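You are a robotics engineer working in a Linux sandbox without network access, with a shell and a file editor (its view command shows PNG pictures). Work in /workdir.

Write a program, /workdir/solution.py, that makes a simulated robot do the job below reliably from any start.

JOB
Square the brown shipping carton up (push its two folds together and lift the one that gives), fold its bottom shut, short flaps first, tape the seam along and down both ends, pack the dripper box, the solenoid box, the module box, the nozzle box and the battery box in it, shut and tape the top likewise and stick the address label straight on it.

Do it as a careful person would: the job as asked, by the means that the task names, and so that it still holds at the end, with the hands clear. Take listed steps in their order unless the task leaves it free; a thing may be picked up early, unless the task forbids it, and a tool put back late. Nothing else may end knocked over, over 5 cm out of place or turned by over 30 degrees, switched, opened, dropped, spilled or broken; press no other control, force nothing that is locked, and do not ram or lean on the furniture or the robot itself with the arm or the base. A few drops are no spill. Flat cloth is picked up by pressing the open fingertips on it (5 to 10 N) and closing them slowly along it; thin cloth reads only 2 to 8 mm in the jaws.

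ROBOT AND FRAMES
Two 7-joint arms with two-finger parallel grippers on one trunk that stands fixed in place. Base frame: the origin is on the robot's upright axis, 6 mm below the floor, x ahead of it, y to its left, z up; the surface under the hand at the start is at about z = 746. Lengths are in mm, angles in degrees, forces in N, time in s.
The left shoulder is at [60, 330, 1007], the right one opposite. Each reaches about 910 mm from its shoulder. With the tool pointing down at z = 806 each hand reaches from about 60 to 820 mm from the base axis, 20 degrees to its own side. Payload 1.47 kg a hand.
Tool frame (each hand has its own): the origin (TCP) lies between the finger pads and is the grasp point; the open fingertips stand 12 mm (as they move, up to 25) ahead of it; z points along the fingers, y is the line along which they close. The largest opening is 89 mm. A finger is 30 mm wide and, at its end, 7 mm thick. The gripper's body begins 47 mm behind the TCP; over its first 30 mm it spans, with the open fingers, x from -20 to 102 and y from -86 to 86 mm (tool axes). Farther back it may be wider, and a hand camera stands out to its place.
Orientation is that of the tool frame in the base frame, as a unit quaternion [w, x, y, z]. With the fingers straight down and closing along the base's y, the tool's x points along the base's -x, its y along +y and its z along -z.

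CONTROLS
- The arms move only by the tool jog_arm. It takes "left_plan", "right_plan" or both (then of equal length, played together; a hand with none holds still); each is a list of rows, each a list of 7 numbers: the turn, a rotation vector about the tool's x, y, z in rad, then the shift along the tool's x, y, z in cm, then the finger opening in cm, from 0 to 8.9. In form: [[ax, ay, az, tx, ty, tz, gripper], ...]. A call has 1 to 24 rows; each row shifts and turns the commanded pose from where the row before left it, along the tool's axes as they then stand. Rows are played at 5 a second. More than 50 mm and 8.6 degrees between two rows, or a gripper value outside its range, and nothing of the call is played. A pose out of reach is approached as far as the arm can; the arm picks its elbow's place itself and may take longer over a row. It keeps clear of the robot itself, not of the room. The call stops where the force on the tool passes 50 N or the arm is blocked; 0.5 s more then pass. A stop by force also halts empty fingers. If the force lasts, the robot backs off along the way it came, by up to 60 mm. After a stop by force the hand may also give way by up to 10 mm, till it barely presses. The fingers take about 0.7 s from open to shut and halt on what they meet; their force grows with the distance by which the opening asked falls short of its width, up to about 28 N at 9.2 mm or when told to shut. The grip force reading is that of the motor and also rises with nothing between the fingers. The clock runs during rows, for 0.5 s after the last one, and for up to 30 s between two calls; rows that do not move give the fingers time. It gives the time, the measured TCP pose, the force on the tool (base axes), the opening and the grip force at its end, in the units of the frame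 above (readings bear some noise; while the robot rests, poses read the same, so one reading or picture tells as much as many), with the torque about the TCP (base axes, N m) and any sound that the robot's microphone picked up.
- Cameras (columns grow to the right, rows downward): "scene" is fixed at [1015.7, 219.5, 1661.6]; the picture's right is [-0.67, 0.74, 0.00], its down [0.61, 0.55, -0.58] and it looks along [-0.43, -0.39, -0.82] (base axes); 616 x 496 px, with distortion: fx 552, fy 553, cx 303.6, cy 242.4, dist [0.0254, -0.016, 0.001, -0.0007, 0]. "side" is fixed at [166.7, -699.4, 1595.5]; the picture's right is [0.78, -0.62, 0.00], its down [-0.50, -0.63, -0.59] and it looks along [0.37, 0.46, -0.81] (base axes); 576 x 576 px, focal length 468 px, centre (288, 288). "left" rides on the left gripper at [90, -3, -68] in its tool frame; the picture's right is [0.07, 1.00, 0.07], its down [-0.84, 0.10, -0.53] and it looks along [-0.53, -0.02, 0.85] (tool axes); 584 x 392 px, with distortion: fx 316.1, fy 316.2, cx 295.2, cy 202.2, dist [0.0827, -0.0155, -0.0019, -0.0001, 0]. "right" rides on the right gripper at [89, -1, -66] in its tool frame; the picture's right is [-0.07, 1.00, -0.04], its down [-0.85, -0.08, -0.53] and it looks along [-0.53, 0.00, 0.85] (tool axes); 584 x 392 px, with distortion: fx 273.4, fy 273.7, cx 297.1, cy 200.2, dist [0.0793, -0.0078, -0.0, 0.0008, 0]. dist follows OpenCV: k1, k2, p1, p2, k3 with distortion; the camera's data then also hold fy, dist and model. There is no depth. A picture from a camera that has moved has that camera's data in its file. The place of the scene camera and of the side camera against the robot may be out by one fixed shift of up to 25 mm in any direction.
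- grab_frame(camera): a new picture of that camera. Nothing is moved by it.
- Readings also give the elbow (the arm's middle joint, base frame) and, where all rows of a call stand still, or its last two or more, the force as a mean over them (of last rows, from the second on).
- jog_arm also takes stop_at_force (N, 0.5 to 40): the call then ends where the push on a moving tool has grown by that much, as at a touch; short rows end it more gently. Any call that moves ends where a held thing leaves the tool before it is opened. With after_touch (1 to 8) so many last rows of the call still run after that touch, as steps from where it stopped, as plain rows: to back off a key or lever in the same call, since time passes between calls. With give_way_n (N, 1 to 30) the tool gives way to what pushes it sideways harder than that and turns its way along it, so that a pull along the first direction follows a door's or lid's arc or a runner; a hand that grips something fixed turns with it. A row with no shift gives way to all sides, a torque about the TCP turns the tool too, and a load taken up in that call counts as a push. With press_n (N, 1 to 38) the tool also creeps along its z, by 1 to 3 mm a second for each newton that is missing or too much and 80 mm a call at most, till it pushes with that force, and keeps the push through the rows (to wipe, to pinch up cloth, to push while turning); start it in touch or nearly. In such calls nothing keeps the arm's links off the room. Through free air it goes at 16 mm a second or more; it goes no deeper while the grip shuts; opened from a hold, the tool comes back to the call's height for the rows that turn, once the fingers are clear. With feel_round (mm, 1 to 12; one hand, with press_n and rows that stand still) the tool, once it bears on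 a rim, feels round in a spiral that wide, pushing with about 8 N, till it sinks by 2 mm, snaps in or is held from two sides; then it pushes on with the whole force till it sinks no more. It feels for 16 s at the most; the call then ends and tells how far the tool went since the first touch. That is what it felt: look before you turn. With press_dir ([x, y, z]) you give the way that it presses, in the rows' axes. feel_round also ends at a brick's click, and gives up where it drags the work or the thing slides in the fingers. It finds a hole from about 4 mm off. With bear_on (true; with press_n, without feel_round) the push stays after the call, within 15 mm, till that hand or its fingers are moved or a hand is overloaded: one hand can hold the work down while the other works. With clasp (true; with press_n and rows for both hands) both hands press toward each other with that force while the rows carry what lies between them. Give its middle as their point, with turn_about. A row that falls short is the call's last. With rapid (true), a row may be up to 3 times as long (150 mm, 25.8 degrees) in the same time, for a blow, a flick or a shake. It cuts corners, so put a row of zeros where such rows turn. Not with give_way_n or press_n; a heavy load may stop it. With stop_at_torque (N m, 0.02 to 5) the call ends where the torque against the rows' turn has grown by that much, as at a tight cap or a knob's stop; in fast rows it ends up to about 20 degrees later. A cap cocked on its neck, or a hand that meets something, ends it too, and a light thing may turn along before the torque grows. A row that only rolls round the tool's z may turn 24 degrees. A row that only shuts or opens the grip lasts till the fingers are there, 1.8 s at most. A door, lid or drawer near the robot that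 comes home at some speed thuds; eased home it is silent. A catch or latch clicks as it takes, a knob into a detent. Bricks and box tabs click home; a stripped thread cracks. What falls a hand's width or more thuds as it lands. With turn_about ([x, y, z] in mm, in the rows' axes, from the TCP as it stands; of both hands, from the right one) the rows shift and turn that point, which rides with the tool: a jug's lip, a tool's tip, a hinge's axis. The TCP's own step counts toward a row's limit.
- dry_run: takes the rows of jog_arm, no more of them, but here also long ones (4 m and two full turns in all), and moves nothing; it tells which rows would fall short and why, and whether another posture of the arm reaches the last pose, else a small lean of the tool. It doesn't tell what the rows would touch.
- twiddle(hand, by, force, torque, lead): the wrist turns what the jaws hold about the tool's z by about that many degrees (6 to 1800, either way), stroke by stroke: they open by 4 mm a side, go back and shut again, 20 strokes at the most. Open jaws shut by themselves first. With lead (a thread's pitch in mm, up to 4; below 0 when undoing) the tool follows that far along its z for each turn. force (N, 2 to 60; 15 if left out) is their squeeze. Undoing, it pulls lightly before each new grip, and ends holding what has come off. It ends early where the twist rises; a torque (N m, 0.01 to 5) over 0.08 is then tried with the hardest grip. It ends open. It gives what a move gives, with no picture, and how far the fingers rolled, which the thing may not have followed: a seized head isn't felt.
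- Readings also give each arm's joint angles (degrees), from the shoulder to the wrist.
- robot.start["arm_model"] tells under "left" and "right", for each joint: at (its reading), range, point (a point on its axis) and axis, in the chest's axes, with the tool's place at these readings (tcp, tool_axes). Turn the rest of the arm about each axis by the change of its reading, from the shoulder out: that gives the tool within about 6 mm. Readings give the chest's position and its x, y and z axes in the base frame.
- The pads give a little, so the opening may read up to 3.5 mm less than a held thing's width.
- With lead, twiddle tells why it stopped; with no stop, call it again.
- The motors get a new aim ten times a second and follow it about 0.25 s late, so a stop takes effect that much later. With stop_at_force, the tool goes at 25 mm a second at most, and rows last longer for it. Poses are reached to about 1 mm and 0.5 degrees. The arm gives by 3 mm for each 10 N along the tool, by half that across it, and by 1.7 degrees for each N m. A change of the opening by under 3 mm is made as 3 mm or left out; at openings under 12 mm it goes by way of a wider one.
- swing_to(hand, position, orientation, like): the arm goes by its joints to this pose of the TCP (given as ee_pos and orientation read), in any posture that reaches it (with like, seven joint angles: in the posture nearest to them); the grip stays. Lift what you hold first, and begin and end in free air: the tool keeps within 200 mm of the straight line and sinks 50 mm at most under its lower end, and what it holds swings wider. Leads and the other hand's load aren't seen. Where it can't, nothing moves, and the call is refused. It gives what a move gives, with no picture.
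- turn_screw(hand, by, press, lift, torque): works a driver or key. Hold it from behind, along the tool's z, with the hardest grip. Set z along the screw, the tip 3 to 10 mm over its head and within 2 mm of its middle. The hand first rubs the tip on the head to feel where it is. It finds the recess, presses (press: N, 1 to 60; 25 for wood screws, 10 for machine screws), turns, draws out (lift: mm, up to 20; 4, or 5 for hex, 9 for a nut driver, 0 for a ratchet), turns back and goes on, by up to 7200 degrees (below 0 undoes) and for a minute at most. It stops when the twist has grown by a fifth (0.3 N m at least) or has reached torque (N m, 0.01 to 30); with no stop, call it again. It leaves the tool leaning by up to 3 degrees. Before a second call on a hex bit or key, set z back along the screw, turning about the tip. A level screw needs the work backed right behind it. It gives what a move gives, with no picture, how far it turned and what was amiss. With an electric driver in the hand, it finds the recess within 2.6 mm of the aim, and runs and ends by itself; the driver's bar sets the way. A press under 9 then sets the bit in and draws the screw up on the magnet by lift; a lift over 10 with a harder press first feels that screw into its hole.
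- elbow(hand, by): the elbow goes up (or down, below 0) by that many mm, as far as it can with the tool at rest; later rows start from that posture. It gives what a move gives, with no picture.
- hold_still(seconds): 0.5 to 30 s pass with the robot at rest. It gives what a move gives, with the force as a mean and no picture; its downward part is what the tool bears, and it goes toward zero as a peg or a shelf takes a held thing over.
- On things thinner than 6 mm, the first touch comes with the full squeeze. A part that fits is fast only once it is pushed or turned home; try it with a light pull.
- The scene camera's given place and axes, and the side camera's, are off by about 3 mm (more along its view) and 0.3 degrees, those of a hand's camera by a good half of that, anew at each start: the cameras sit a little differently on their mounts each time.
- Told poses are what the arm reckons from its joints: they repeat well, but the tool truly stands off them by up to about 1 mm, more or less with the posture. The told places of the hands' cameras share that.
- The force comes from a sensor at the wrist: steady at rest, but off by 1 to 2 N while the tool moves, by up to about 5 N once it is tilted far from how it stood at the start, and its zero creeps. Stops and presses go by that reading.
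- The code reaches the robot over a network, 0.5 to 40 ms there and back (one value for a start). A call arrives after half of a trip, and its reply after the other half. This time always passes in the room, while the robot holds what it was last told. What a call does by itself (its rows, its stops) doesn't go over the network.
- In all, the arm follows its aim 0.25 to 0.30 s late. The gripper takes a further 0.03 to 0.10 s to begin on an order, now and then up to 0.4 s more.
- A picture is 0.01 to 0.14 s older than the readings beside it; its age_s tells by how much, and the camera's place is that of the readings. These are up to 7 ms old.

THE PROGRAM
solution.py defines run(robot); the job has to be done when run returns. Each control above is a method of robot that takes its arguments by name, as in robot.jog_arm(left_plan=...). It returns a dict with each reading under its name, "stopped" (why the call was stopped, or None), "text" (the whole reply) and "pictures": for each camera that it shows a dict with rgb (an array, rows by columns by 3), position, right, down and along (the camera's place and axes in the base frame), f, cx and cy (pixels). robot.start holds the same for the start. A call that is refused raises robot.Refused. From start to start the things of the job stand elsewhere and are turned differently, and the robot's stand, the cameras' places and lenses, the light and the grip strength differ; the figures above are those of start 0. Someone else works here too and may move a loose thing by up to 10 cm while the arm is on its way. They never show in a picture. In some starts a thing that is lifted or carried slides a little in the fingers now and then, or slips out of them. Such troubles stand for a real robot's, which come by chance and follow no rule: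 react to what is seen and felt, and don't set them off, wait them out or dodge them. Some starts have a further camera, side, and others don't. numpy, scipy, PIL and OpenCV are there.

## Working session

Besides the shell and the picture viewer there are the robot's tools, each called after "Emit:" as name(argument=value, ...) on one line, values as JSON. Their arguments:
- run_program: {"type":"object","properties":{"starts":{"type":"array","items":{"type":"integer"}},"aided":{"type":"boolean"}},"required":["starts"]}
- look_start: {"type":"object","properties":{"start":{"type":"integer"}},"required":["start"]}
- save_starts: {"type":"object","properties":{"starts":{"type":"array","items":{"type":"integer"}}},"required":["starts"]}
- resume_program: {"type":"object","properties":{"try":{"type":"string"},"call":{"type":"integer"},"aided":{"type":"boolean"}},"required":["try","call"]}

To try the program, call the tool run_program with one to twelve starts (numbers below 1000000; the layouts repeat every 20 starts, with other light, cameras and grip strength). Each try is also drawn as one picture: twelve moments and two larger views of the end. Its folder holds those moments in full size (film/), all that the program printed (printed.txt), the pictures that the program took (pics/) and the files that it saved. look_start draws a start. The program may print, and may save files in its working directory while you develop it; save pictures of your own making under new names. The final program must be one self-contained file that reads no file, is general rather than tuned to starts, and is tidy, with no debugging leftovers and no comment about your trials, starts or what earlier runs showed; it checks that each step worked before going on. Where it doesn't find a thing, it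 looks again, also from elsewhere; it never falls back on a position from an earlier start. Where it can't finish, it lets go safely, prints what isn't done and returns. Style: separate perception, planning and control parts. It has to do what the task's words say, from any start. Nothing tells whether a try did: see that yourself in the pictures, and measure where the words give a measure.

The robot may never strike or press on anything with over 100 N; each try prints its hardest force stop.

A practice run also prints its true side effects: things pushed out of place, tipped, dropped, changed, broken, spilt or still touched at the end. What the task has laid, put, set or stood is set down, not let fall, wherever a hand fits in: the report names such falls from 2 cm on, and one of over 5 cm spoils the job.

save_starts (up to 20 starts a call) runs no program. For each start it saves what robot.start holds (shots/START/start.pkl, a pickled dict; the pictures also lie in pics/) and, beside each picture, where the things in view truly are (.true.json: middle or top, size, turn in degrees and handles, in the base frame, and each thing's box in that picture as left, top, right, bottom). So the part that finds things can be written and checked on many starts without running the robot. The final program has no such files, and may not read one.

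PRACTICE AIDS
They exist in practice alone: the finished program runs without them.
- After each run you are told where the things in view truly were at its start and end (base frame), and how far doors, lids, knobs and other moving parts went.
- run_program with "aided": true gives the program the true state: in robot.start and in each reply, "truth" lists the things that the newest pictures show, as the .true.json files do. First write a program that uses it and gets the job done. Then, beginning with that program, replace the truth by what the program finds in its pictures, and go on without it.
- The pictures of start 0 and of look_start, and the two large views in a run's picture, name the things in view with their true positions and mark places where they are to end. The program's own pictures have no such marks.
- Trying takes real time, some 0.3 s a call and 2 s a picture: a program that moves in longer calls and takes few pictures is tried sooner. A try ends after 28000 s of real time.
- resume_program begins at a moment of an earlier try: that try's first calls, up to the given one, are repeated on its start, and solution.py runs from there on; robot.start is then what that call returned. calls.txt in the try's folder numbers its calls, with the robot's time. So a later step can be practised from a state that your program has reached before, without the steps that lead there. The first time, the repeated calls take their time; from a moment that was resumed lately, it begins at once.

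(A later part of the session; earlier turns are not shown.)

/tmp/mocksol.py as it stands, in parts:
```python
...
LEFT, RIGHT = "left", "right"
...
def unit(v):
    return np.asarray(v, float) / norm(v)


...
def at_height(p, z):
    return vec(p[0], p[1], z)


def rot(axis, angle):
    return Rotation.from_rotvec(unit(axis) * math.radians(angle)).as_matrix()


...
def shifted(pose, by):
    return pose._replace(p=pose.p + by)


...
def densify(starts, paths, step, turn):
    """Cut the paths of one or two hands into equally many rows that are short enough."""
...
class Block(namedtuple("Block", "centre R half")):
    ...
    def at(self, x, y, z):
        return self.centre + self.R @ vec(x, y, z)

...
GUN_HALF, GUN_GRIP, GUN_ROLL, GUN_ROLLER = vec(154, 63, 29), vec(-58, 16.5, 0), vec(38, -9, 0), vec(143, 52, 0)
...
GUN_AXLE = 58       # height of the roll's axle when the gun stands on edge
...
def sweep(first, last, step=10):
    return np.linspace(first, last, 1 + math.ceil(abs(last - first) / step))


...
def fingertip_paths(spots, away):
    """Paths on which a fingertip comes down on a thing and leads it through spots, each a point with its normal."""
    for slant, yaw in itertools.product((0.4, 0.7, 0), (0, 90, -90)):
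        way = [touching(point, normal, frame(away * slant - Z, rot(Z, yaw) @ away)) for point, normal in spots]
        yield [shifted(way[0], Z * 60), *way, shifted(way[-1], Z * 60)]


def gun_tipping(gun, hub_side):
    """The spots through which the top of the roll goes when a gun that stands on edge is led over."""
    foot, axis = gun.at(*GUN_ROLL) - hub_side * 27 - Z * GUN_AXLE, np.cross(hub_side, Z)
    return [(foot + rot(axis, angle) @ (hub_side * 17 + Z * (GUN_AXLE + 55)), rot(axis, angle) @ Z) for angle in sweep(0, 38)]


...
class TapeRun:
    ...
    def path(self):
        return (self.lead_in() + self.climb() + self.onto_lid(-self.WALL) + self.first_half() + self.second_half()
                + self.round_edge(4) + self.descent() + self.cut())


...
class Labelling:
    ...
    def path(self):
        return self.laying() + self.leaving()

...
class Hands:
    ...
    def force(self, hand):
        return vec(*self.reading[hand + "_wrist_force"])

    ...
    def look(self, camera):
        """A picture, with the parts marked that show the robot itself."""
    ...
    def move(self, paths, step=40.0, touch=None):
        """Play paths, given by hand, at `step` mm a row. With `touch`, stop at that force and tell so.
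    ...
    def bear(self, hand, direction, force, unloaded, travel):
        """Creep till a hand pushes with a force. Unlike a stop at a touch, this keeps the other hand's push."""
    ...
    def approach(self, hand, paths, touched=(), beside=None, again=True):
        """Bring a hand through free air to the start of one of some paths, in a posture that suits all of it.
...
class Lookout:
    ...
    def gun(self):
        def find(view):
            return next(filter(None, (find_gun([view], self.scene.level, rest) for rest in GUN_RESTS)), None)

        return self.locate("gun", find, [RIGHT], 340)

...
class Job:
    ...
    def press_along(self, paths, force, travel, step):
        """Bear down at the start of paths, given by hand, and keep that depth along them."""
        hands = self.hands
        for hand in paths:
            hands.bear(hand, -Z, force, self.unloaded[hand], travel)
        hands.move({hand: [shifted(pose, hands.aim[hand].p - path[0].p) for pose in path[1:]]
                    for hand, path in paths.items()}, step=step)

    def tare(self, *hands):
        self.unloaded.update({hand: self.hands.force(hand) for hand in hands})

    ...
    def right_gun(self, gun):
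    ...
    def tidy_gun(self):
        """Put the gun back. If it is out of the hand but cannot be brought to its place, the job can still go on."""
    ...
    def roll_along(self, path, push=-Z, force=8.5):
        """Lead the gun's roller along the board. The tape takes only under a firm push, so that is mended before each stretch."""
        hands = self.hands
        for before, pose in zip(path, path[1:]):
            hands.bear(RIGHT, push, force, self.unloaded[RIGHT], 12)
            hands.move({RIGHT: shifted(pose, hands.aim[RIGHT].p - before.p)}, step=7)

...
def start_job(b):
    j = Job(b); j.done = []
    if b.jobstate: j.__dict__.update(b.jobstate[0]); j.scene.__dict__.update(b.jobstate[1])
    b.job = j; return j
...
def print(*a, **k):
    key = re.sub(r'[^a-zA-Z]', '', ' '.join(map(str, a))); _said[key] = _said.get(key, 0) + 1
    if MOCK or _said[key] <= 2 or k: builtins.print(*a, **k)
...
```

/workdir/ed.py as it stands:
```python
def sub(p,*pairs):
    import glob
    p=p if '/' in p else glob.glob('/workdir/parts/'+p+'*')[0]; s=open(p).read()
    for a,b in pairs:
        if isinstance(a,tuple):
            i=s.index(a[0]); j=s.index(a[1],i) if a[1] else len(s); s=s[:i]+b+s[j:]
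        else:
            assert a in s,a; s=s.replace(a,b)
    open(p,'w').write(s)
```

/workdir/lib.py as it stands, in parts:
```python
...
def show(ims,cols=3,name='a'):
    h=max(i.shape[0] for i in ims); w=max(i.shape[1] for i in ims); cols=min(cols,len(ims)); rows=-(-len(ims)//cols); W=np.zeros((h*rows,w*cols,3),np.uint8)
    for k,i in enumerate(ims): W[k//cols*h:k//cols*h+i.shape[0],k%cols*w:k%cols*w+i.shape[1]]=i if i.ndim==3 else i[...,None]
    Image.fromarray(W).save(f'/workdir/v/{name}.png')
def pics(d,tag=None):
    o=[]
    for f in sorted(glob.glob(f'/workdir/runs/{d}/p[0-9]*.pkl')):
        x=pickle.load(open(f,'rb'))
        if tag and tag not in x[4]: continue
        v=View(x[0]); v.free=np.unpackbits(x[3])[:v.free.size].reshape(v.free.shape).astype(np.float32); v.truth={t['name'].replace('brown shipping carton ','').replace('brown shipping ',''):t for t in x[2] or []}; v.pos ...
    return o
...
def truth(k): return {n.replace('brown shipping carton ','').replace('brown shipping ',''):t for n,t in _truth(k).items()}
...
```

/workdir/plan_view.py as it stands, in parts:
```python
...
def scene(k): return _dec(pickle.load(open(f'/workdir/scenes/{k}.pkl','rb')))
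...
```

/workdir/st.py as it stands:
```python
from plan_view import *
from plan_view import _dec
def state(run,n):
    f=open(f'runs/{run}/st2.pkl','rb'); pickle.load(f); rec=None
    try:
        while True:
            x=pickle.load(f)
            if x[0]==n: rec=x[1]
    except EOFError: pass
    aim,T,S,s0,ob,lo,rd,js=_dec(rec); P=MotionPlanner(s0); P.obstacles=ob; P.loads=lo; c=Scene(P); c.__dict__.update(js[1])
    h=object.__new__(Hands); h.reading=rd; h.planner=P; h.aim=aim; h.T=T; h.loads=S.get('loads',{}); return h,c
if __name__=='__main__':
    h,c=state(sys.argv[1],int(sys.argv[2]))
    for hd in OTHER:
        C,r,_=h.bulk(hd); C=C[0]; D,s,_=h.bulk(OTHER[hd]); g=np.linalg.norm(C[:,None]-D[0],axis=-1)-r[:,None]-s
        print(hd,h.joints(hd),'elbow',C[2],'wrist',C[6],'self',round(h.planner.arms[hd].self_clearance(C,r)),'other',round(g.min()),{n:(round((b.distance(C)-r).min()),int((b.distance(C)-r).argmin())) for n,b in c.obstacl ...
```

```bash
cd /workdir && cat parts/50_control.py | sed -n 1,260p
```

```text
# ======================================================================================
# CONTROL
# ======================================================================================

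class NoWay(Failed):
    """An arm cannot get to where it is wanted."""


Load = namedtuple("Load", "name source grasp")
Load.__doc__ = "A thing in a hand: its block as it lay, and the pose and width with which it was gripped."


class Hands:
    """Moves the two hands by poses in the base frame and keeps their readings."""

    # ahead of the base, to its left, and over the shoulder
    PARKING = {LEFT: ((410, 330, 90), (410, 230, 90), (380, 330, 330), (380, 250, 450)),
               RIGHT: ((410, -450, 90), (410, -300, 90), (280, -660, 90))}

    def __init__(self, robot):
        self.robot = robot
        self.reading = robot.start
        self.planner = MotionPlanner(robot.start)
        self.aim = {hand: opened(self.pose(hand), WIDE) for hand in OTHER}
        self.loads = {}
        self.learnt = {hand: {} for hand in OTHER}

    def call(self, control, **arguments):
        reply = getattr(self.robot, control)(**arguments)
        if "left_ee_pos" in reply:
            self.reading = reply
        return reply

    def pose(self, hand):
        w, x, y, z = self.reading[hand + "_orientation"]
        return Pose(vec(*self.reading[hand + "_ee_pos"]), Rotation.from_quat([x, y, z, w]).as_matrix(), self.width(hand))

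    def width(self, hand):
        return float(self.reading[hand + "_width"])

    def force(self, hand):
        return vec(*self.reading[hand + "_wrist_force"])

    def joints(self, hand):
        return vec(*self.reading[hand + "_joint angles"])

    def bulk(self, hand, path=None):
        """The room that an arm takes up now, or will take up on a path."""
        q = self.joints(hand)[None]
        if path is None:
            return self.planner.bulk(hand, q, self.width(hand))
        return self.planner.bulk(hand, self.planner.arms[hand].follow(q, self.planner.rows(path))[0][0], path[-1].g)

    def look(self, camera):
        """A picture, with the parts marked that show the robot itself."""
        view = View(self.call("grab_frame", camera=camera)["pictures"][camera], self.learnt[camera])
        for hand in OTHER:
            pose, (centres, radii, _) = self.pose(hand), self.bulk(hand)
            view.cover(block.carried_by(pose) for block in hand_blocks(pose.g))
            view.cover(Block(centres[0, i], view.axes.T, vec(1, 1, 0.5) * radii[i]) for i in range(len(Arm.ARM_RADII)))
        return view

    def wait(self, seconds):
        self.call("hold_still", seconds=float(seconds))

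    def resync(self, hand):
        self.aim[hand] = opened(self.pose(hand), self.aim[hand].g)

    @staticmethod
    def row(start, goal):
        twist = Rotation.from_matrix(start.R.T @ goal.R).as_rotvec()
        return [*twist.tolist(), *(start.R.T @ (goal.p - start.p) / 10).tolist(), float(goal.g) / 10]

    def load(self, hand, name, balls):
        """Note that a hand has gripped one of the obstacles; balls in the tool's frame cover it from now on."""
        self.loads[hand] = Load(name, self.planner.obstacles.pop(name), opened(self.aim[hand], self.width(hand)))
        self.planner.loads[hand] = balls

    def unload(self, hand):
        """Note that what a hand held now lies under it."""
        name, source, grasp = self.loads.pop(hand)
        now = source.relative_to(grasp).carried_by(self.pose(hand))
        self.planner.obstacles[name] = Block(at_height(now.centre, source.centre[2]), rot(Z, now.yaw - source.yaw) @ source.R, source.half)
        self.planner.loads[hand] = None

    def check(self, trouble):
        """Raise what has gone wrong in a move. Fingers that only pressed on a thing may report it lost, which is harmless."""
        if "blocked" in trouble or "leant on" in trouble:
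            self.planner.mind_wall(self.bulk(LEFT))
        lost = "left the tool" in trouble
        for hand, load in list(self.loads.items()):
            if lost and f"({OTHER[hand]} hand)" not in trouble or max(self.width(hand), 6) < load.grasp.g - 3:
                self.unload(hand)
                raise Failed(f"the {load.name} has slipped out of the fingers")
        if trouble and not lost:
            raise Failed(trouble)

    def move(self, paths, step=40.0, touch=None):
        """Play paths, given by hand, at `step` mm a row. With `touch`, stop at that force and tell so.

        A hand that carries a load keeps its grip, whatever opening the poses have.
        """
        paths = {hand: [path] if isinstance(path, Pose) else path for hand, path in paths.items()}
        for hand in paths.keys() & self.loads.keys():
            paths[hand] = [opened(pose, self.aim[hand].g) for pose in paths[hand]]
        rows = densify(self.aim, paths, step, 8)
        options = {} if touch is None else {"stop_at_force": float(touch)}
        count = len(next(iter(rows.values())))
        size = math.ceil(count / math.ceil(count / 24))
        for first in range(0, count, size):
            part = {hand: [self.aim[hand]] + rows[hand][first:first + size] for hand in paths}
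            plans = {hand + "_plan": list(map(self.row, poses, poses[1:])) for hand, poses in part.items()}
            reply = self.call("jog_arm", **plans, **options)
            self.aim.update({hand: poses[-1] for hand, poses in part.items()})
            trouble = reply["stopped"] or next((key for key in reply if "out of reach" in key or "leant on" in key), "")
            aims = dict(self.aim)
            for hand in OTHER if trouble else ():
                self.resync(hand)
            if touch and ("as much as was asked" in trouble or "force on the tool" in trouble):
                return True
            self.check(trouble)
            if trouble:
                played = first + int(re.search(r"row (\d+)", trouble)[1]) - 1
                return self.move({**aims, **{hand: rows[hand][played:] for hand in paths}}, step, touch)
        return False

    def play(self, *stages):
        """Play stages one after the other, and tell whether a touch ended them."""
        return any(self.move(stage.paths, step=stage.step, touch=stage.touch) for stage in stages)

    def bear(self, hand, direction, force, unloaded, travel):
        """Creep till a hand pushes with a force. Unlike a stop at a touch, this keeps the other hand's push."""
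        start = self.pose(hand).p
        for _ in range(16):
            missing = force - (unloaded - self.force(hand)) @ direction
            if abs(missing) < 0.2 * force:
                return
            if (self.pose(hand).p - start) @ direction > travel - 2:
                break
            self.shift(hand, direction * (3.0 if missing > 0.85 * force else np.clip(missing / 1.8, -4, 4)))
        raise Failed(f"the {hand} hand finds nothing firm to press on")

    def shift(self, hand, by, **options):
        return self.move({hand: shifted(self.aim[hand], by)}, **options)

    def grip(self, hand, opening):
        self.move({hand: [opened(self.aim[hand], opening)] * 2})
        return self.width(hand)

    def grip_gently(self, hand, width):
        """Close on a thing of about this width with some 12 N; tells whether it is there."""
        asked = width - 2
        while self.grip(hand, asked) > width - 9:
            if self.width(hand) - asked > 4:
                return self.width(hand) < width + 9
            asked = self.width(hand) - 5.5
        return False

    def settle(self, hand, pose):
        """In free air, take out what the hand stands off a pose."""
        actual = self.pose(hand)
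        if norm(actual.p - pose.p) > 1.3 or angle_between(actual.R, pose.R) > 0.6 or self.aim[hand].g != pose.g:
            self.resync(hand)
            self.move({hand: pose})

    def swing(self, hand, goal):
        """Go to a posture by the joints, in stretches short enough to be foreseen; tells whether it got there."""
        start = self.joints(hand)
        length = np.abs((goal - start) * (1, 1, 1, 1, 0.7, 0.7, 0.4)).max()
        if length < 32:
            place, turn = self.planner.arms[hand].forward(goal)[:2]
            x, y, z, w = Rotation.from_matrix(turn).as_quat().tolist()
            with contextlib.suppress(self.robot.Refused):
                reply = self.call("swing_to", hand=hand, position=place.tolist(), orientation=[w, x, y, z], like=goal.tolist())
                self.resync(hand)
                self.check(reply["stopped"] or "")
                if not reply["stopped"]:
                    return np.abs(self.joints(hand) - goal).max() < 15
        return length > 10 and self.swing(hand, (start + goal) / 2) and self.swing(hand, goal)

    def approach(self, hand, paths, touched=(), beside=None, again=True):
        """Bring a hand through free air to the start of one of some paths, in a posture that suits all of it.

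        `beside` is where the other arm will be meanwhile, if not where it is. Returns the path's index.
        """
        planner, other, start = self.planner, self.bulk(OTHER[hand]), self.joints(hand)
        beside = beside or other.padded(20)
        for index, path in enumerate(paths):
            way = planner.straight_way(hand, self.joints(hand), self.aim[hand], path, other, beside, touched)
            if way:
                self.move({hand: way}, step=45)
                self.settle(hand, path[0])
                return index
        for index, path in enumerate(paths):
            for trail in planner.best_trails(hand, path, self.joints(hand), beside, touched)[0][:4]:
                way = planner.joint_way(hand, self.joints(hand), trail[0], self.width(hand), other)
                if way and all(self.swing(hand, posture) for posture in way):
                    self.settle(hand, path[0])
                    return index
        if again and norm(self.joints(hand) - start) > 5:
            return self.approach(hand, paths, touched, beside, False)
        raise NoWay(f"the {hand} arm finds no clear way")

    def park(self, hand, beside=None):
        """Take a hand out of the other's way, up and to its own side."""
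        here, level = self.aim[hand], Z * self.planner.arms[hand].shoulder
        turns = sorted((frame(X * lean - Z, heading(yaw)) for lean in (0, 0.5, 2) for yaw in range(0, 360, 45)),
                       key=lambda R: angle_between(R, here.R))
        self.approach(hand, [[Pose(level + spot, R, here.g)] for spot in self.PARKING[hand] for R in turns[:8]], (), beside)

    def reach(self, hand, paths, touched=()):
        """Like `approach`, but the other hand is idle and makes way if it has to."""
        try:
            return self.approach(hand, paths, touched)
        except NoWay:
            bulks = (self.planner.expected_bulk(hand, path, self.joints(hand), touched) for path in paths)
            self.park(OTHER[hand], next((bulk.padded(30) for bulk in bulks if bulk), None))
            return self.approach(hand, paths, touched)

    def withdraw(self, hand, height):
        """Raise a hand straight up to a height, or as far as it gets."""
        self.resync(hand)
        with contextlib.suppress(Failed):
            self.shift(hand, Z * max(height - self.aim[hand].p[2], 1), step=20)

    def approach_both(self, paths, touched=()):
        """Bring both hands to the starts of paths that they are to play together."""
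        touched = (*touched, LEFT, RIGHT)
        for first, clear_away in ((LEFT, False), (RIGHT, False), (LEFT, True), (RIGHT, True)):
            second = OTHER[first]
            expected = self.planner.expected_bulk(second, paths[second], self.joints(second), touched)
            if expected is None:
                break
            try:
                if clear_away:
                    self.park(second)
                self.approach(first, [paths[first]], touched, expected)
                self.approach(second, [paths[second]], touched, self.bulk(first, paths[first]))
                return
            except NoWay:
                continue
        raise NoWay("the arms find no clear way")
```

```bash
cd /workdir && grep -n "^def touching" -A12 parts/*.py | cut -d- -f3-; ls parts_dev; cat parts_dev/dev.py | head -120; ./tr 077_96 0 999 | grep -E "lead_gun.move|press_along" | head -12 | cut -c1-120; ./tr 078_68 0 999 | grep -A9 -E "lead_gun.move" | cut -c1-120
```

```text
parts/10_geometry.py:115:def touching(point, normal, R, opening=0.0):
    """The pose in which the fingertips touch a plane, their middle right over a point of it."""
    proud = np.abs(normal @ R[:, :2]) @ vec(15, opening / 2 + 7)
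    return tip_pose(point + normal * proud, R, opening)


def densify(starts, paths, step, turn):
    """Cut the paths of one or two hands into equally many rows that are short enough."""
    rows = {hand: [] for hand in paths}
    last = dict(starts)
    for i in range(max(map(len, paths.values()))):
        goal = {hand: path[min(i, len(path) - 1)] for hand, path in paths.items()}
        count = max(1, *(math.ceil(max(norm(goal[h].p - last[h].p) / step,
aided.py
dev.py
main.py
mockjob.py
s1.py
x1.py
x10.py
x2.py
x3.py
x4.py
x5.py
x6.py
x7.py
x8.py
x9.py
import pickle, glob, time, os, sys, traceback
np.set_printoptions(precision=1, suppress=True, linewidth=200)
_Hands = Hands; MOCK = 'mock' in sys.argv[0]
def _short(n): return n.replace('brown shipping carton ', '').replace('brown shipping ', '')
def _enc(o):
    if isinstance(o, tuple) and hasattr(o, '_fields'): return ('__nt', type(o).__name__, [_enc(x) for x in o])
    if isinstance(o, dict): return {k: _enc(v) for k, v in o.items()}
    if isinstance(o, list): return [_enc(v) for v in o]
    if isinstance(o, tuple): return tuple(_enc(v) for v in o)
    if type(o).__name__ in globals() and hasattr(o, '__dict__') and not isinstance(o, type): return ('__ob', type(o).__name__, _enc(o.__dict__))
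    return o
def _dec(o):
    if isinstance(o, tuple) and len(o) == 3 and isinstance(o[0], str) and o[0] == '__nt': return globals()[o[1]](*[_dec(x) for x in o[2]])
    if isinstance(o, tuple) and len(o) == 3 and isinstance(o[0], str) and o[0] == '__ob':
        x = object.__new__(globals()[o[1]]); x.__dict__.update(_dec(o[2])); return x
    if isinstance(o, dict): return {k: _dec(v) for k, v in o.items()}
    if isinstance(o, list): return [_dec(v) for v in o]
    if isinstance(o, tuple): return tuple(_dec(v) for v in o)
    return o
def _who():
    f = sys._getframe(2); last = ''
    while f and type(f.f_locals.get('self', f.f_locals.get('s'))).__name__ not in ('Job', 'Lookout'): last = f.f_code.co_name; f = f.f_back
    return f'{f.f_code.co_name}.{last}' if f else last
class Hands(_Hands):
    verbose = False
    def __init__(s, robot):
        s.T = {}; s.n = 0; s.S = {}; s.seen = []; s.t0 = time.time(); s.robot = robot; s.reading = robot.start; s.job = None; s.jobstate = None
        s.trace = open('trace.txt', 'w'); s.stf = open('st2.pkl', 'wb')
        if robot.start.get('clock', 1) == 0 and 'arm_model' in robot.start:
            _Hands.__init__(s, robot); s.start0 = {k: robot.start[k] for k in ('arm_model', 'chest position')}
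        else:
            global RESUME
            def record(name, n):
                rec = None
                while rec is None:
                    f = open(f'/workdir/runs/{name}/st2.pkl', 'rb'); parent = pickle.load(f)
                    try:
                        while True:
                            x = pickle.load(f)
                            if x[0] == n: rec = x[1]
                    except EOFError: pass
                    if rec is None: name = parent[0]
                return rec
            RESUME = min(RESUMES, key=lambda r: sum(norm(vec(*record(*r)[6][h + '_ee_pos']) - robot.start[h + '_ee_pos']) for h in OTHER)) if len(RESUMES) > 1 else RESUMES[0]
            rec = record(*RESUME); n = RESUME[1]
            s.n = n; s.aim, s.T, s.S, s.start0, ob, lo, s.reading, s.jobstate = _dec(rec)
            s.planner = MotionPlanner(s.start0); s.planner.obstacles = ob; s.planner.loads = lo; s.loads = s.S.get('loads', {}); s.learnt = s.S.get('learnt', {h: {} for h in OTHER})
        pickle.dump(RESUME, s.stf)
        s.note(robot.start)
    def save(s):
        s.S['loads'] = s.loads; s.S['learnt'] = s.learnt
        js = None if s.job is None else [{k: v for k, v in o.__dict__.items() if k not in ('hands', 'planner', 'obstacles', 'scene', 'lookout')} for o in (s.job, s.job.scene)]
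        pickle.dump((s.n, _enc((s.aim, s.T, s.S, s.start0, s.planner.obstacles, s.planner.loads, {k: v for k, v in s.reading.items() if k not in ('pictures', 'truth', 'text', 'arm_model')}, js))), s.stf); s.stf.flush()
    def note(s, r):
        for t in r.get('truth', []): s.T[_short(t['name'])] = t
        s.seen = [_short(t['name']) for t in r.get('truth', [])]
    def call(s, control, **a):
        s.save()
        try: r = _Hands.call(s, control, **a)
        except s.robot.Refused as e:
            s.n += 1; print(f'#{s.n} REFUSED', control, str(e)[:200]); raise
        s.n += 1; s.note(r)
        if control == 'grab_frame':
            tag = [f.name for f in traceback.extract_stack() if f.filename.endswith('solution.py')]
            if not MOCK: pickle.dump((r['pictures'][a['camera']], _enc({h: s.pose(h) for h in OTHER}), r.get('truth'), np.packbits(Hands.look(type('V', (), dict(call=lambda *_, **k: r, learnt=s.learnt, pose=s.pose, bulk=s.bulk))(), a['camera']).free > .5), tag), open(f"p{s.n:04d}_{a['camera']}.pkl", 'wb'))
            print(f'#{s.n} pic', a['camera'], file=s.trace, flush=True)
        elif 'left_ee_pos' in r:
            extra = {k: v for k, v in r.items() if not (k.startswith(('left_', 'right_', 'chest', 'stopped in')) or 'joints allow' in k or 'so far' in k or k in ('text', 'clock', 'truth', 'pictures', 'arm_model')) and v is not None}
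            if 'as much as was asked' in str(extra.get('stopped')): extra['stopped'] = 'touch'
            hs = [h for h in OTHER if h + '_plan' in a or a.get('hand') == h]
            print(f"#{s.n} t{r['clock']:.0f} {control[:5]} {_who()}", s.state(hs), extra or '', file=s.trace, flush=True)
            if extra and extra != {'stopped': 'touch'} and set(str(extra.get('heard', 'x')).split(', ')) != {'rip'} and control != 'hold_still' and not all('mean' in k for k in extra): print(f'#{s.n}', str(extra)[:250])
            if control == 'swing_to':
                e = np.abs(s.joints(a['hand']) - a['like']).max()
                if e > 14: print(f'#{s.n} swing posture off by {e:.0f}')
        return r
    def state(s, hs):
        return ' '.join(f"| {h[0]} {s.pose(h).p} F{s.force(h)} w{s.width(h)}" for h in hs)
    def say(s, tag, *hs): print(f'#{s.n} {tag}', s.state(hs))
    def ct(s, tag='', only=''):
        c = s.T.get('carton', {})
        print(f'#{s.n} {tag}  carton', c.get('centre'), c.get('yaw'), c.get('tilt'), ' '.join(f"{''.join(w[0] for w in n.split())}={s.T[n]['now']:.0f}" for n in sorted(s.seen) if 'now' in s.T[n] and (abs(s.T[n]['now']) > 1.5) and n not in ('back wall',)))
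    def cframe(s):
        s.look('scene'); s.look('side')
        l, r, f = [vec(*s.T[n]['centre']) for n in ('left wall', 'right wall', 'carton')]
        c = (l + r) / 2; u = unit(r - l); n = unit(c - f - u * ((c - f) @ u)); s.ct()
        return c, u, n
def run(robot):
    b = Hands(robot)
    try: main(b)
    except Exception: print('EXC', ' > '.join(f'{f.name}:{f.lineno}' for f in traceback.extract_tb(sys.exc_info()[2])[2:]), repr(sys.exc_info()[1])[:300])
    b.save(); print(f'#{b.n} end, real {time.time() - b.t0:.0f}s cpu {time.process_time():.0f}s')
def handgap(b):
    (c,r),(d,s)=b.bulk(LEFT),b.bulk(RIGHT)
    return round((np.linalg.norm(c[0][:,None]-d[0],axis=-1)-r[:,None]-s).min())
def why(P,hand,path,touched=(),other=None,top=2):
    arm=P.arms[hand]; st=arm.postures(path[0],np.zeros(7)); rows=P.rows(path)
    if not len(st): print('why: first pose unreachable',path[0].p); return
    sc,tr=P.rate(hand,st,rows,other,touched)
    for i in np.argsort(-sc)[:top]:
        q=tr[i]; c,r=arm.balls(q,rows[-1].g,P.loads[hand]); o={}
        for n,bl in P.obstacles.items():
            k=11 if n in touched else None; g=bl.distance(c[:,:k])-r[:k]
            if g.min()<15: o[n]=(round(g.min()),)+tuple(int(x) for x in np.unravel_index(g.argmin(),g.shape))
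        if other is not None:
            g=np.linalg.norm(c[:,:,None,None]-other[0],axis=-1)-r[:,None,None]-other[1]
            if OTHER[hand] in touched: g[:,11:,:,11:]=999
            o['other']=(round(g.min()),)+tuple(int(x) for x in np.unravel_index(g.argmin(),g.shape))
        sl=np.minimum(q-arm.limits[:,0],arm.limits[:,1]-q); err=np.linalg.norm(arm.forward(q)[0]-[x.p for x in rows],axis=1)
        print('why',hand,round(sc[i]),q[0].round(),'self',round(arm.self_clearance(c,r).min()),o,'slack',round(sl.min()),'J',sl.min(0).argmin()+1,'jump',round(np.abs(np.diff(q,axis=0)).max(initial=0)),'bend',round(q[:,3].min()),'lost',int((err>3).argmax()),'/',len(rows))
_ap=_Hands.approach
def _approach(s,hand,paths,touched=(),beside=None,again=True):
    try: return _ap(s,hand,paths,touched,beside,again)
    except NoWay as e:
        if sys._getframe(1).f_code.co_name in ('reach', 'approach_both') and sys.exc_info()[1].__context__ is None: raise
        print(f'#{s.n} NOWAY',hand,sys._getframe(1).f_code.co_name,sys._getframe(2).f_code.co_name,len(paths),'now',s.joints(hand).round(),s.planner.clearance(hand,s.joints(hand),s.width(hand),s.bulk(OTHER[hand])).round())
        if paths and MOCK: why(s.planner,hand,paths[0],touched,beside or s.bulk(OTHER[hand]),1)
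        raise
Hands.approach=_approach
_ab=_Hands.approach_both
#422 t796 lead_gun.move | r [ 717.5 -487.5 825.8] F[-0.3 -0.1 0. ] w0.0 
#423 t797 press_along.bear | r [ 717.5 -487.5 822.9] F[-0.1 -0.1 -0.1] w0.0 
#424 t798 press_along.bear | r [ 717.6 -487.6 821.6] F[-0.3 -0.1 2.4] w0.0 
#425 t798 press_along.bear | r [ 717.6 -487.6 821.5] F[-0.4 0. 4.9] w0.0 
#426 t802 press_along.move | r [ 634.8 -465.5 821.7] F[ 2.2 -0.7 3.7] w0.0 
#427 t805 press_along.move | r [ 610.3 -458.9 878.9] F[-0.1 -0.1 -0.1] w0.0 
#187 t320 lead_gun.move | r [ 400.7 -617.4 888.6] F[-0.2 0.7 0. ] w0.0 
#188 t321 press_along.bear | r [ 400.8 -617.4 885.5] F[-0.2 0. 0. ] w0.0 
#189 t322 press_along.bear | r [ 400.8 -617.4 883.2] F[-0.2 0.2 -0.2] w0.0 
#190 t323 press_along.bear | r [ 400.8 -617.4 880.2] F[-0.3 0.3 -0.2] w0.0 
#191 t323 press_along.bear | r [ 401. -617.6 877.4] F[0. 0.1 1.2] w0.0 
#192 t324 press_along.bear | r [ 401. -617.6 877.3] F[-1. 1.8 6.3] w0.0 
#193 t327 press_along.move | r [ 405.4 -683.7 872.3] F[-0.2 -1. 0.7] w0.0 
#194 t330 press_along.move | r [ 406.2 -698.3 926.8] F[-0.1 0. -0.2] w0.0 
#195 t332 picture._approach | r [ 331.3 -576.9 1026.6] F[ 0. 0.4 -0.1] w88.8 
#196 t333 picture._approach | r [ 333.6 -577.2 1026.5] F[-0.1 0.1 -0.2] w88.8 
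```

```bash
cd /workdir && cat > parts_dev/x11.py <<'E'
def main(b):
    j = start_job(b); gun = j.scene.obstacles['gun']; print('gun', gun.centre, gun.yaw, j.scene.level, gun.at(*GUN_ROLL))
    hub = gun.R[:, 2] * np.sign(-gun.R[1, 2]); away = at_height(gun.centre - b.planner.arms[RIGHT].shoulder, 0)
    paths = list(fingertip_paths(gun_tipping(gun, hub), unit(away)))
    i = b.approach(RIGHT, paths, ('gun',)); path = paths[i][1:]; print('path', i, path[0].R)
    j.tare(RIGHT); b.move({RIGHT: shifted(path[0], Z * 5)}, step=10); b.bear(RIGHT, -Z, 6, j.unloaded[RIGHT], 18)
    off = b.aim[RIGHT].p - path[0].p; print('off', off); p0 = b.pose(RIGHT).p; A = np.column_stack([-hub, np.cross(hub, Z), Z]); b.look(RIGHT)
    for pose in densify(b.aim, {RIGHT: [shifted(p, off) for p in path[1:-1]]}, 7, 8)[RIGHT]:
        b.move({RIGHT: pose}); print((b.pose(RIGHT).p - p0) @ A, (b.force(RIGHT) - j.unloaded[RIGHT]) @ A); b.look(RIGHT)
E
./b x11 088_start409 256
```

```text
(no output)
```

Emit:
resume_program(try="088_start409", call=256, aided=true)

```text
start 409: the program ran to its end; ended at 442 s after 35 calls; force stops 0; side effects: none; picture: runs/089_start409/film.png
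truly, at the start (base frame, mm): brown shipping carton middle [452.0, -217.0, 739.0], turned -102.0 degrees; dripper box middle [412.0, 201.0, 759.0], turned 101.0 degrees; brown shipping carton inside top [413.0, -209.0, 831.0], turned -102.0 degrees; solenoid box middle [573.0, 178.0, 761.0], turned -36.0 degrees; module box middle [389.0, 84.0, 755.0], turned -73.0 degrees; nozzle box middle [364.0, -49.0, 753.0], turned -88.0 degrees; battery box middle [557.0, 83.0, 749.0], turned 38.0 degrees; address label middle [654.0, 23.0, 813.0], turned -94.0 degrees; brown shipping carton left wall middle [456.0, -197.0, 746.0], turned to 2.0 degrees (shut 90.0, open 0.0); brown shipping carton left bottom flap middle [370.0, -179.0, 746.0], turned to 0.0 degrees (shut 90.0, open 0.0); brown shipping carton front bottom flap middle [362.0, -198.0, 739.0], turned to 0.0 degrees (shut 90.0, open 0.0); brown shipping carton back wall middle [414.0, -393.0, 750.0], turned to 178.0 degrees (shut 90.0, open 0.0); brown shipping carton left top flap middle [541.0, -216.0, 746.0], turned to 0.0 degrees (shut 90.0, open 0.0); brown shipping carton back bottom flap middle [325.0, -374.0, 750.0], turned to 0.0 degrees (shut 90.0, open 0.0); brown shipping carton front top flap middle [541.0, -236.0, 739.0], turned to 0.0 degrees (shut 90.0, open 0.0); brown shipping carton right wall middle [410.0, -413.0, 742.0], turned to 2.0 degrees (shut 90.0, open 0.0)
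truly, at the end (base frame, mm): brown shipping carton middle [378.0, -227.0, 874.0], turned -81.0 degrees; dripper box middle [412.0, 201.0, 759.0], turned 101.0 degrees; brown shipping carton inside top [469.0, -212.0, 914.0], turned -81.0 degrees; solenoid box middle [573.0, 178.0, 761.0], turned -36.0 degrees; module box middle [389.0, 84.0, 755.0], turned -73.0 degrees; nozzle box middle [366.0, -44.0, 753.0], turned -91.0 degrees; battery box middle [557.0, 83.0, 749.0], turned 38.0 degrees; address label middle [654.0, 23.0, 813.0], turned -94.0 degrees; red tape gun middle [433.0, -704.0, 783.0], turned -32.0 degrees; brown shipping carton left bottom flap middle [459.0, -146.0, 916.0], turned to 90.0 degrees (shut 90.0, open 0.0); brown shipping carton back bottom flap middle [514.0, -204.0, 920.0], turned to 90.3 degrees (shut 90.0, open 0.0); brown shipping carton left wall middle [451.0, -101.0, 874.0], turned to 90.3 degrees (shut 90.0, open 0.0); brown shipping carton back wall middle [559.0, -197.0, 874.0], turned to 89.7 degrees (shut 90.0, open 0.0); brown shipping carton front bottom flap middle [423.0, -220.0, 920.0], turned to 90.2 degrees (shut 90.0, open 0.0); brown shipping carton right bottom flap middle [479.0, -277.0, 916.0], turned to 90.0 degrees (shut 90.0, open 0.0); brown shipping carton left top flap middle [451.0, -101.0, 787.0], turned to -0.0 degrees (shut 90.0, open 0.0)
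truly, parts that move: brown shipping carton left wall turns from 90 (shut) to 0 (open) degrees: 2 at the start, 2 to 135 on the way, 90.3 at the end; brown shipping carton left bottom flap turns from 90 (shut) to 0 (open) degrees: 0 at the start, 0 to 114.1 on the way, 90 at the end; brown shipping carton front bottom flap turns from 90 (shut) to 0 (open) degrees: 0 at the start, 0 to 90.3 on the way, 90.2 at the end; brown shipping carton back wall turns from 90 (shut) to 0 (open) degrees: 178 at the start, 45 to 178 on the way, 89.7 at the end; brown shipping carton left top flap turns from 90 (shut) to 0 (open) degrees: 0 at the start, 0 to 0 on the way, -0 at the end; brown shipping carton back bottom flap turns from 90 (shut) to 0 (open) degrees: 0 at the start, -0.9 to 90.3 on the way, 90.3 at the end; brown shipping carton front top flap turns from 90 (shut) to 0 (open) degrees: 0 at the start, 0 to 1.2 on the way, 0.2 at the end; brown shipping carton right wall turns from 90 (shut) to 0 (open) degrees: 2 at the start, 2 to 135 on the way, 90.3 at the end
gun [ 440.8 -695.8  778.8] -28.398806141941638 737.5266670768726 [ 471.8 -712.6  795.5]
path 0 [[ 0.7 -0.7  0.3]
 [-0.6 -0.7 -0.3]
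 [ 0.4  0.  -0.9]]
off [ 0.   0.  -5.3]
[ 6.1 -0.1 -0.4] [-0.1 -0.4  4.2]
[12.5 -0.2 -0.7] [-0.5 -0.5  3.1]
#291 end, real 31s cpu 2s
```

```bash
cd /workdir && ./tr 089_409 262 300 | grep -v pic | cut -c1-120; cat > /tmp/x.py <<'E'
import sys; sys.path.insert(0,'/workdir')
from st import *
o=[]
for v in pics(sys.argv[1]):
    im=v.rgb[::2,::2].copy(); cv2.putText(im,v.file[-15:],(5,15),0,.5,(255,255,255)); o.append(im)
    t=[t for t in (v.truth or []) if 'gun' in t['name']] if isinstance(v.truth,list) else v.truth.get('red tape gun'); print(t and {k:t[k] for k in t if k in('centre','yaw','tilt')})
show(o,5)
E
python3 /tmp/x.py 089_start409
```

```text
#262 t429 _run_module_as_main | r [ 469.9 -698.4 883.5] F[-0.2 -0.2 0.1] w0.0 
#263 t430 _run_module_as_main | r [ 469.9 -698.5 881.5] F[0.2 0. 0.1] w0.0 
#264 t431 _run_module_as_main | r [ 470.1 -698.3 878. ] F[0. 0. 0.1] w0.0 
#265 t432 _run_module_as_main | r [ 470.4 -698.4 877.4] F[-0.7 0.7 3.9] w0.0 
#266 t432 _run_module_as_main | r [ 470.7 -698.7 877.4] F[-1. 1.2 5.2] w0.0 
#268 t433 _run_module_as_main | r [ 473.7 -693.4 877. ] F[ 0.2 -0.1 4.4] w0.0 
#270 t434 _run_module_as_main | r [ 476.8 -687.8 876.7] F[ 0.1 -0.5 3.3] w0.0 
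#272 t435 _run_module_as_main | r [ 479.4 -681.5 876.1] F[ 1.1 -0.5 1.8] w0.0 
#274 t436 _run_module_as_main | r [ 482.9 -675.2 874.7] F[0.3 0. 0.6] w0.0 
#276 t437 _run_module_as_main | r [ 486.2 -668.9 873.5] F[0. 0. 0.] w0.0 
#278 t437 _run_module_as_main | r [ 488.6 -663.5 873.6] F[-0.3 -0.1 0.2] w0.0 
#280 t438 _run_module_as_main | r [ 492.6 -657.7 871.8] F[0.2 0.1 0.1] w0.0 
#282 t439 _run_module_as_main | r [ 495.3 -651.6 869.2] F[0.2 0.1 0.2] w0.0 
#284 t440 _run_module_as_main | r [ 498.1 -646.3 868. ] F[ 0.2 -0.1 -0.3] w0.0 
#286 t441 _run_module_as_main | r [ 500.7 -641.5 865. ] F[-0.2 0.1 0. ] w0.0 
#288 t442 _run_module_as_main | r [ 504.3 -635.8 862.3] F[-0.1 -0.1 0.1] w0.0 
#290 t442 _run_module_as_main | r [ 507.2 -630.6 859.1] F[ 0.2 -0.1 0.2] w0.0 
{'centre': [437.0, -696.0, 783.0], 'yaw': -29.0, 'tilt': 90}
{'centre': [438.0, -694.0, 784.0], 'yaw': -28.0, 'tilt': 87}
{'centre': [439.0, -692.0, 785.0], 'yaw': -28.0, 'tilt': 84}
{'centre': [440.0, -689.0, 785.0], 'yaw': -28.0, 'tilt': 81}
{'centre': [442.0, -687.0, 786.0], 'yaw': -27.0, 'tilt': 77}
{'centre': [433.0, -704.0, 783.0], 'yaw': -32.0, 'tilt': 90}
{'centre': [433.0, -704.0, 783.0], 'yaw': -32.0, 'tilt': 90}
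{'centre': [433.0, -704.0, 783.0], 'yaw': -32.0, 'tilt': 90}
{'centre': [433.0, -704.0, 783.0], 'yaw': -32.0, 'tilt': 90}
{'centre': [433.0, -704.0, 783.0], 'yaw': -32.0, 'tilt': 90}
{'centre': [433.0, -704.0, 783.0], 'yaw': -32.0, 'tilt': 90}
{'centre': [433.0, -704.0, 783.0], 'yaw': -32.0, 'tilt': 90}
{'centre': [433.0, -704.0, 783.0], 'yaw': -32.0, 'tilt': 90}
```

View /workdir/v/a.png

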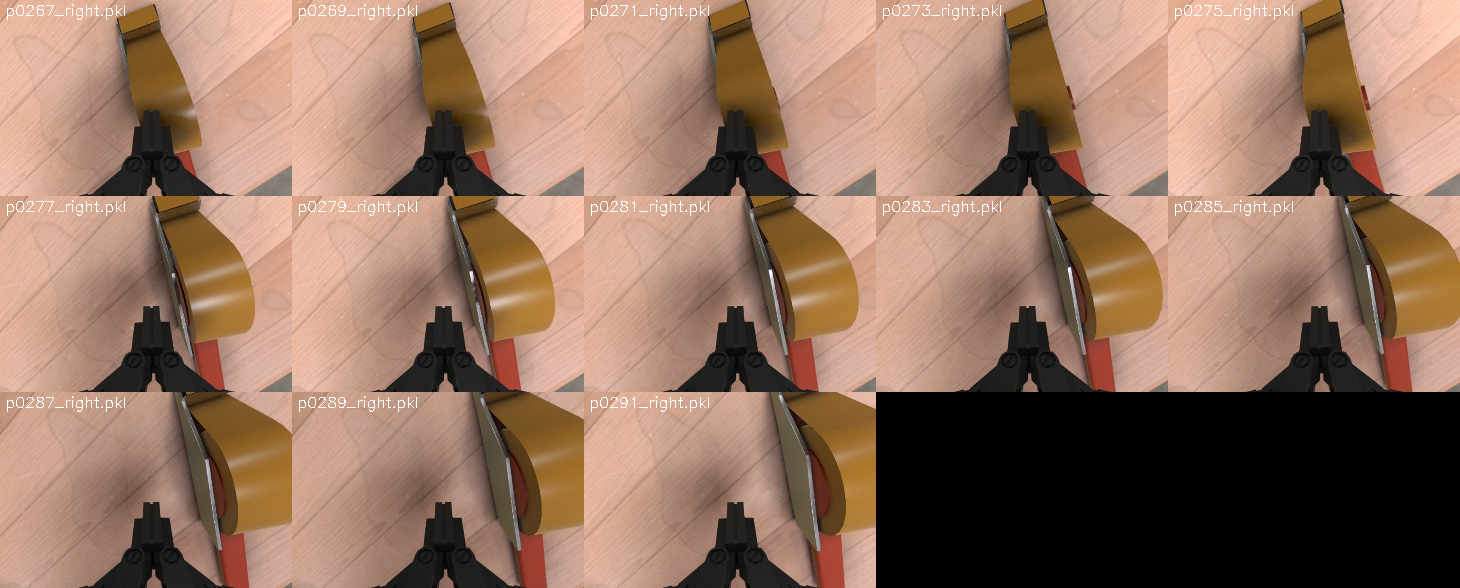

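```bash
cd /workdir && cat > /tmp/e.py <<'E'
import sys; sys.path.insert(0,'/workdir')
from ed import sub
sub('60',('''        hands, paths = self.hands, list(fingertip_paths(spots, unit(away)))
        path = paths[hands.approach(RIGHT, paths, ("gun",))][1:]
        self.tare(RIGHT)
        hands.move({RIGHT: shifted(path[0], Z * 5)}, step=10)
        self.press_along({RIGHT: path}, 6, 18, 6)
''','''        """Lead the gun under a fingertip through some spots, or till it falls away from under it."""
        hands, paths = self.hands, list(fingertip_paths(spots, unit(away)))
        _, *path, clear = paths[hands.approach(RIGHT, paths, ("gun",))]
        self.tare(RIGHT)
        hands.move({RIGHT: shifted(path[0], Z * 5)}, step=10)
        hands.bear(RIGHT, -Z, 7, self.unloaded[RIGHT], 18)
        with contextlib.suppress(Failed):
            self.roll_along(path, force=7)
        hands.move({RIGHT: clear})
'''),('''"""Lead the gun's roller along the board. The tape takes only under a firm push, so that is mended before each stretch."""''','''"""Lead the right hand along a path under a firm push, which is mended before each stretch."""'''))
sub('40',('''(hub_side * 17 + Z * (GUN_AXLE + 55)), rot(axis, angle) @ Z) for angle in sweep(0, 38)]''','''(hub_side * 22 + Z * (GUN_AXLE + 55)), rot(axis, angle) @ Z) for angle in sweep(0, 44, 4)]'''))
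E
python3 /tmp/e.py; grep -n "press_along" parts/*.py; cat > parts_dev/x11.py <<'E'
def main(b):
    j = start_job(b); gun = j.scene.obstacles['gun']
    j.right_gun(gun); g = j.lookout.gun(); print('now', g.centre, g.yaw, g.R[2]); j.tidy_gun(); print(b.T['red tape gun'])
E
./b x11 088_start409 256
```

```text
parts/60_job.py:65:    def press_along(self, paths, force, travel, step):
parts/60_job.py:108:        self.press_along(slide.paths, 8, 20, slide.step)
parts/60_job.py:191:            self.press_along({hand: path[1:6] for hand, path in paths.items()}, 12, 7, 9)
```

Emit:
resume_program(try="088_start409", call=256, aided=true)

```text
start 409: the program ran to its end; ended at 499 s after 63 calls; force stops 0; side effects: none; picture: runs/090_start409/film.png
truly, at the start (base frame, mm): brown shipping carton middle [452.0, -217.0, 739.0], turned -102.0 degrees; dripper box middle [412.0, 201.0, 759.0], turned 101.0 degrees; brown shipping carton inside top [413.0, -209.0, 831.0], turned -102.0 degrees; solenoid box middle [573.0, 178.0, 761.0], turned -36.0 degrees; module box middle [389.0, 84.0, 755.0], turned -73.0 degrees; nozzle box middle [364.0, -49.0, 753.0], turned -88.0 degrees; battery box middle [557.0, 83.0, 749.0], turned 38.0 degrees; address label middle [654.0, 23.0, 813.0], turned -94.0 degrees; brown shipping carton left wall middle [456.0, -197.0, 746.0], turned to 2.0 degrees (shut 90.0, open 0.0); brown shipping carton left bottom flap middle [370.0, -179.0, 746.0], turned to 0.0 degrees (shut 90.0, open 0.0); brown shipping carton front bottom flap middle [362.0, -198.0, 739.0], turned to 0.0 degrees (shut 90.0, open 0.0); brown shipping carton back wall middle [414.0, -393.0, 750.0], turned to 178.0 degrees (shut 90.0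, open 0.0); brown shipping carton left top flap middle [541.0, -216.0, 746.0], turned to 0.0 degrees (shut 90.0, open 0.0); brown shipping carton back bottom flap middle [325.0, -374.0, 750.0], turned to 0.0 degrees (shut 90.0, open 0.0); brown shipping carton front top flap middle [541.0, -236.0, 739.0], turned to 0.0 degrees (shut 90.0, open 0.0); brown shipping carton right wall middle [410.0, -413.0, 742.0], turned to 2.0 degrees (shut 90.0, open 0.0)
truly, at the end (base frame, mm): brown shipping carton middle [378.0, -227.0, 874.0], turned -81.0 degrees; dripper box middle [412.0, 201.0, 759.0], turned 101.0 degrees; brown shipping carton inside top [469.0, -212.0, 914.0], turned -81.0 degrees; solenoid box middle [573.0, 178.0, 761.0], turned -36.0 degrees; module box middle [389.0, 84.0, 755.0], turned -73.0 degrees; nozzle box middle [366.0, -44.0, 753.0], turned -91.0 degrees; battery box middle [557.0, 83.0, 749.0], turned 38.0 degrees; address label middle [654.0, 23.0, 813.0], turned -94.0 degrees; brown shipping carton left bottom flap middle [459.0, -146.0, 916.0], turned to 90.0 degrees (shut 90.0, open 0.0); brown shipping carton back bottom flap middle [514.0, -204.0, 920.0], turned to 90.3 degrees (shut 90.0, open 0.0); brown shipping carton left wall middle [451.0, -101.0, 874.0], turned to 90.3 degrees (shut 90.0, open 0.0); brown shipping carton back wall middle [559.0, -197.0, 874.0], turned to 89.7 degrees (shut 90.0, open 0.0); brown shipping carton front bottom flap middle [423.0, -220.0, 920.0], turned to 90.2 degrees (shut 90.0, open 0.0); brown shipping carton right bottom flap middle [479.0, -277.0, 916.0], turned to 90.0 degrees (shut 90.0, open 0.0); red tape gun middle [474.0, -639.0, 767.0], turned -31.0 degrees; brown shipping carton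 right wall middle [487.0, -322.0, 874.0], turned to 90.3 degrees (shut 90.0, open 0.0)
truly, parts that move: brown shipping carton left wall turns from 90 (shut) to 0 (open) degrees: 2 at the start, 2 to 90.3 on the way, 90.3 at the end; brown shipping carton left bottom flap turns from 90 (shut) to 0 (open) degrees: 0 at the start, 0 to 90 on the way, 90 at the end; brown shipping carton front bottom flap turns from 90 (shut) to 0 (open) degrees: 0 at the start, 0 to 90.2 on the way, 90.2 at the end; brown shipping carton back wall turns from 90 (shut) to 0 (open) degrees: 178 at the start, 89.7 to 178 on the way, 89.7 at the end; brown shipping carton left top flap turns from 90 (shut) to 0 (open) degrees: 0 at the start, 0 to 0 on the way, 0 at the end; brown shipping carton back bottom flap turns from 90 (shut) to 0 (open) degrees: 0 at the start, 0 to 90.3 on the way, 90.3 at the end; brown shipping carton front top flap turns from 90 (shut) to 0 (open) degrees: 0 at the start, 0 to 0 on the way, 0 at the end; brown shipping carton right wall turns from 90 (shut) to 0 (open) degrees: 2 at the start, 2 to 90.3 on the way, 90.3 at the end
now [ 434.2 -696.1  766.5] -27.942005111921606 [ 0.  0. -1.]
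trying again: the tape gun is not back in its place
{'name': 'red tape gun', 'centre': [474.0, -639.0, 767.0], 'size': [307.0, 125.0, 58.0], 'yaw': -31.0, 'tilt': 0, 'foot_top_z': [738.0, 796.0], 'handles': [[385.0, -605.0, 767.0]]}
#319 end, real 88s cpu 4s
```

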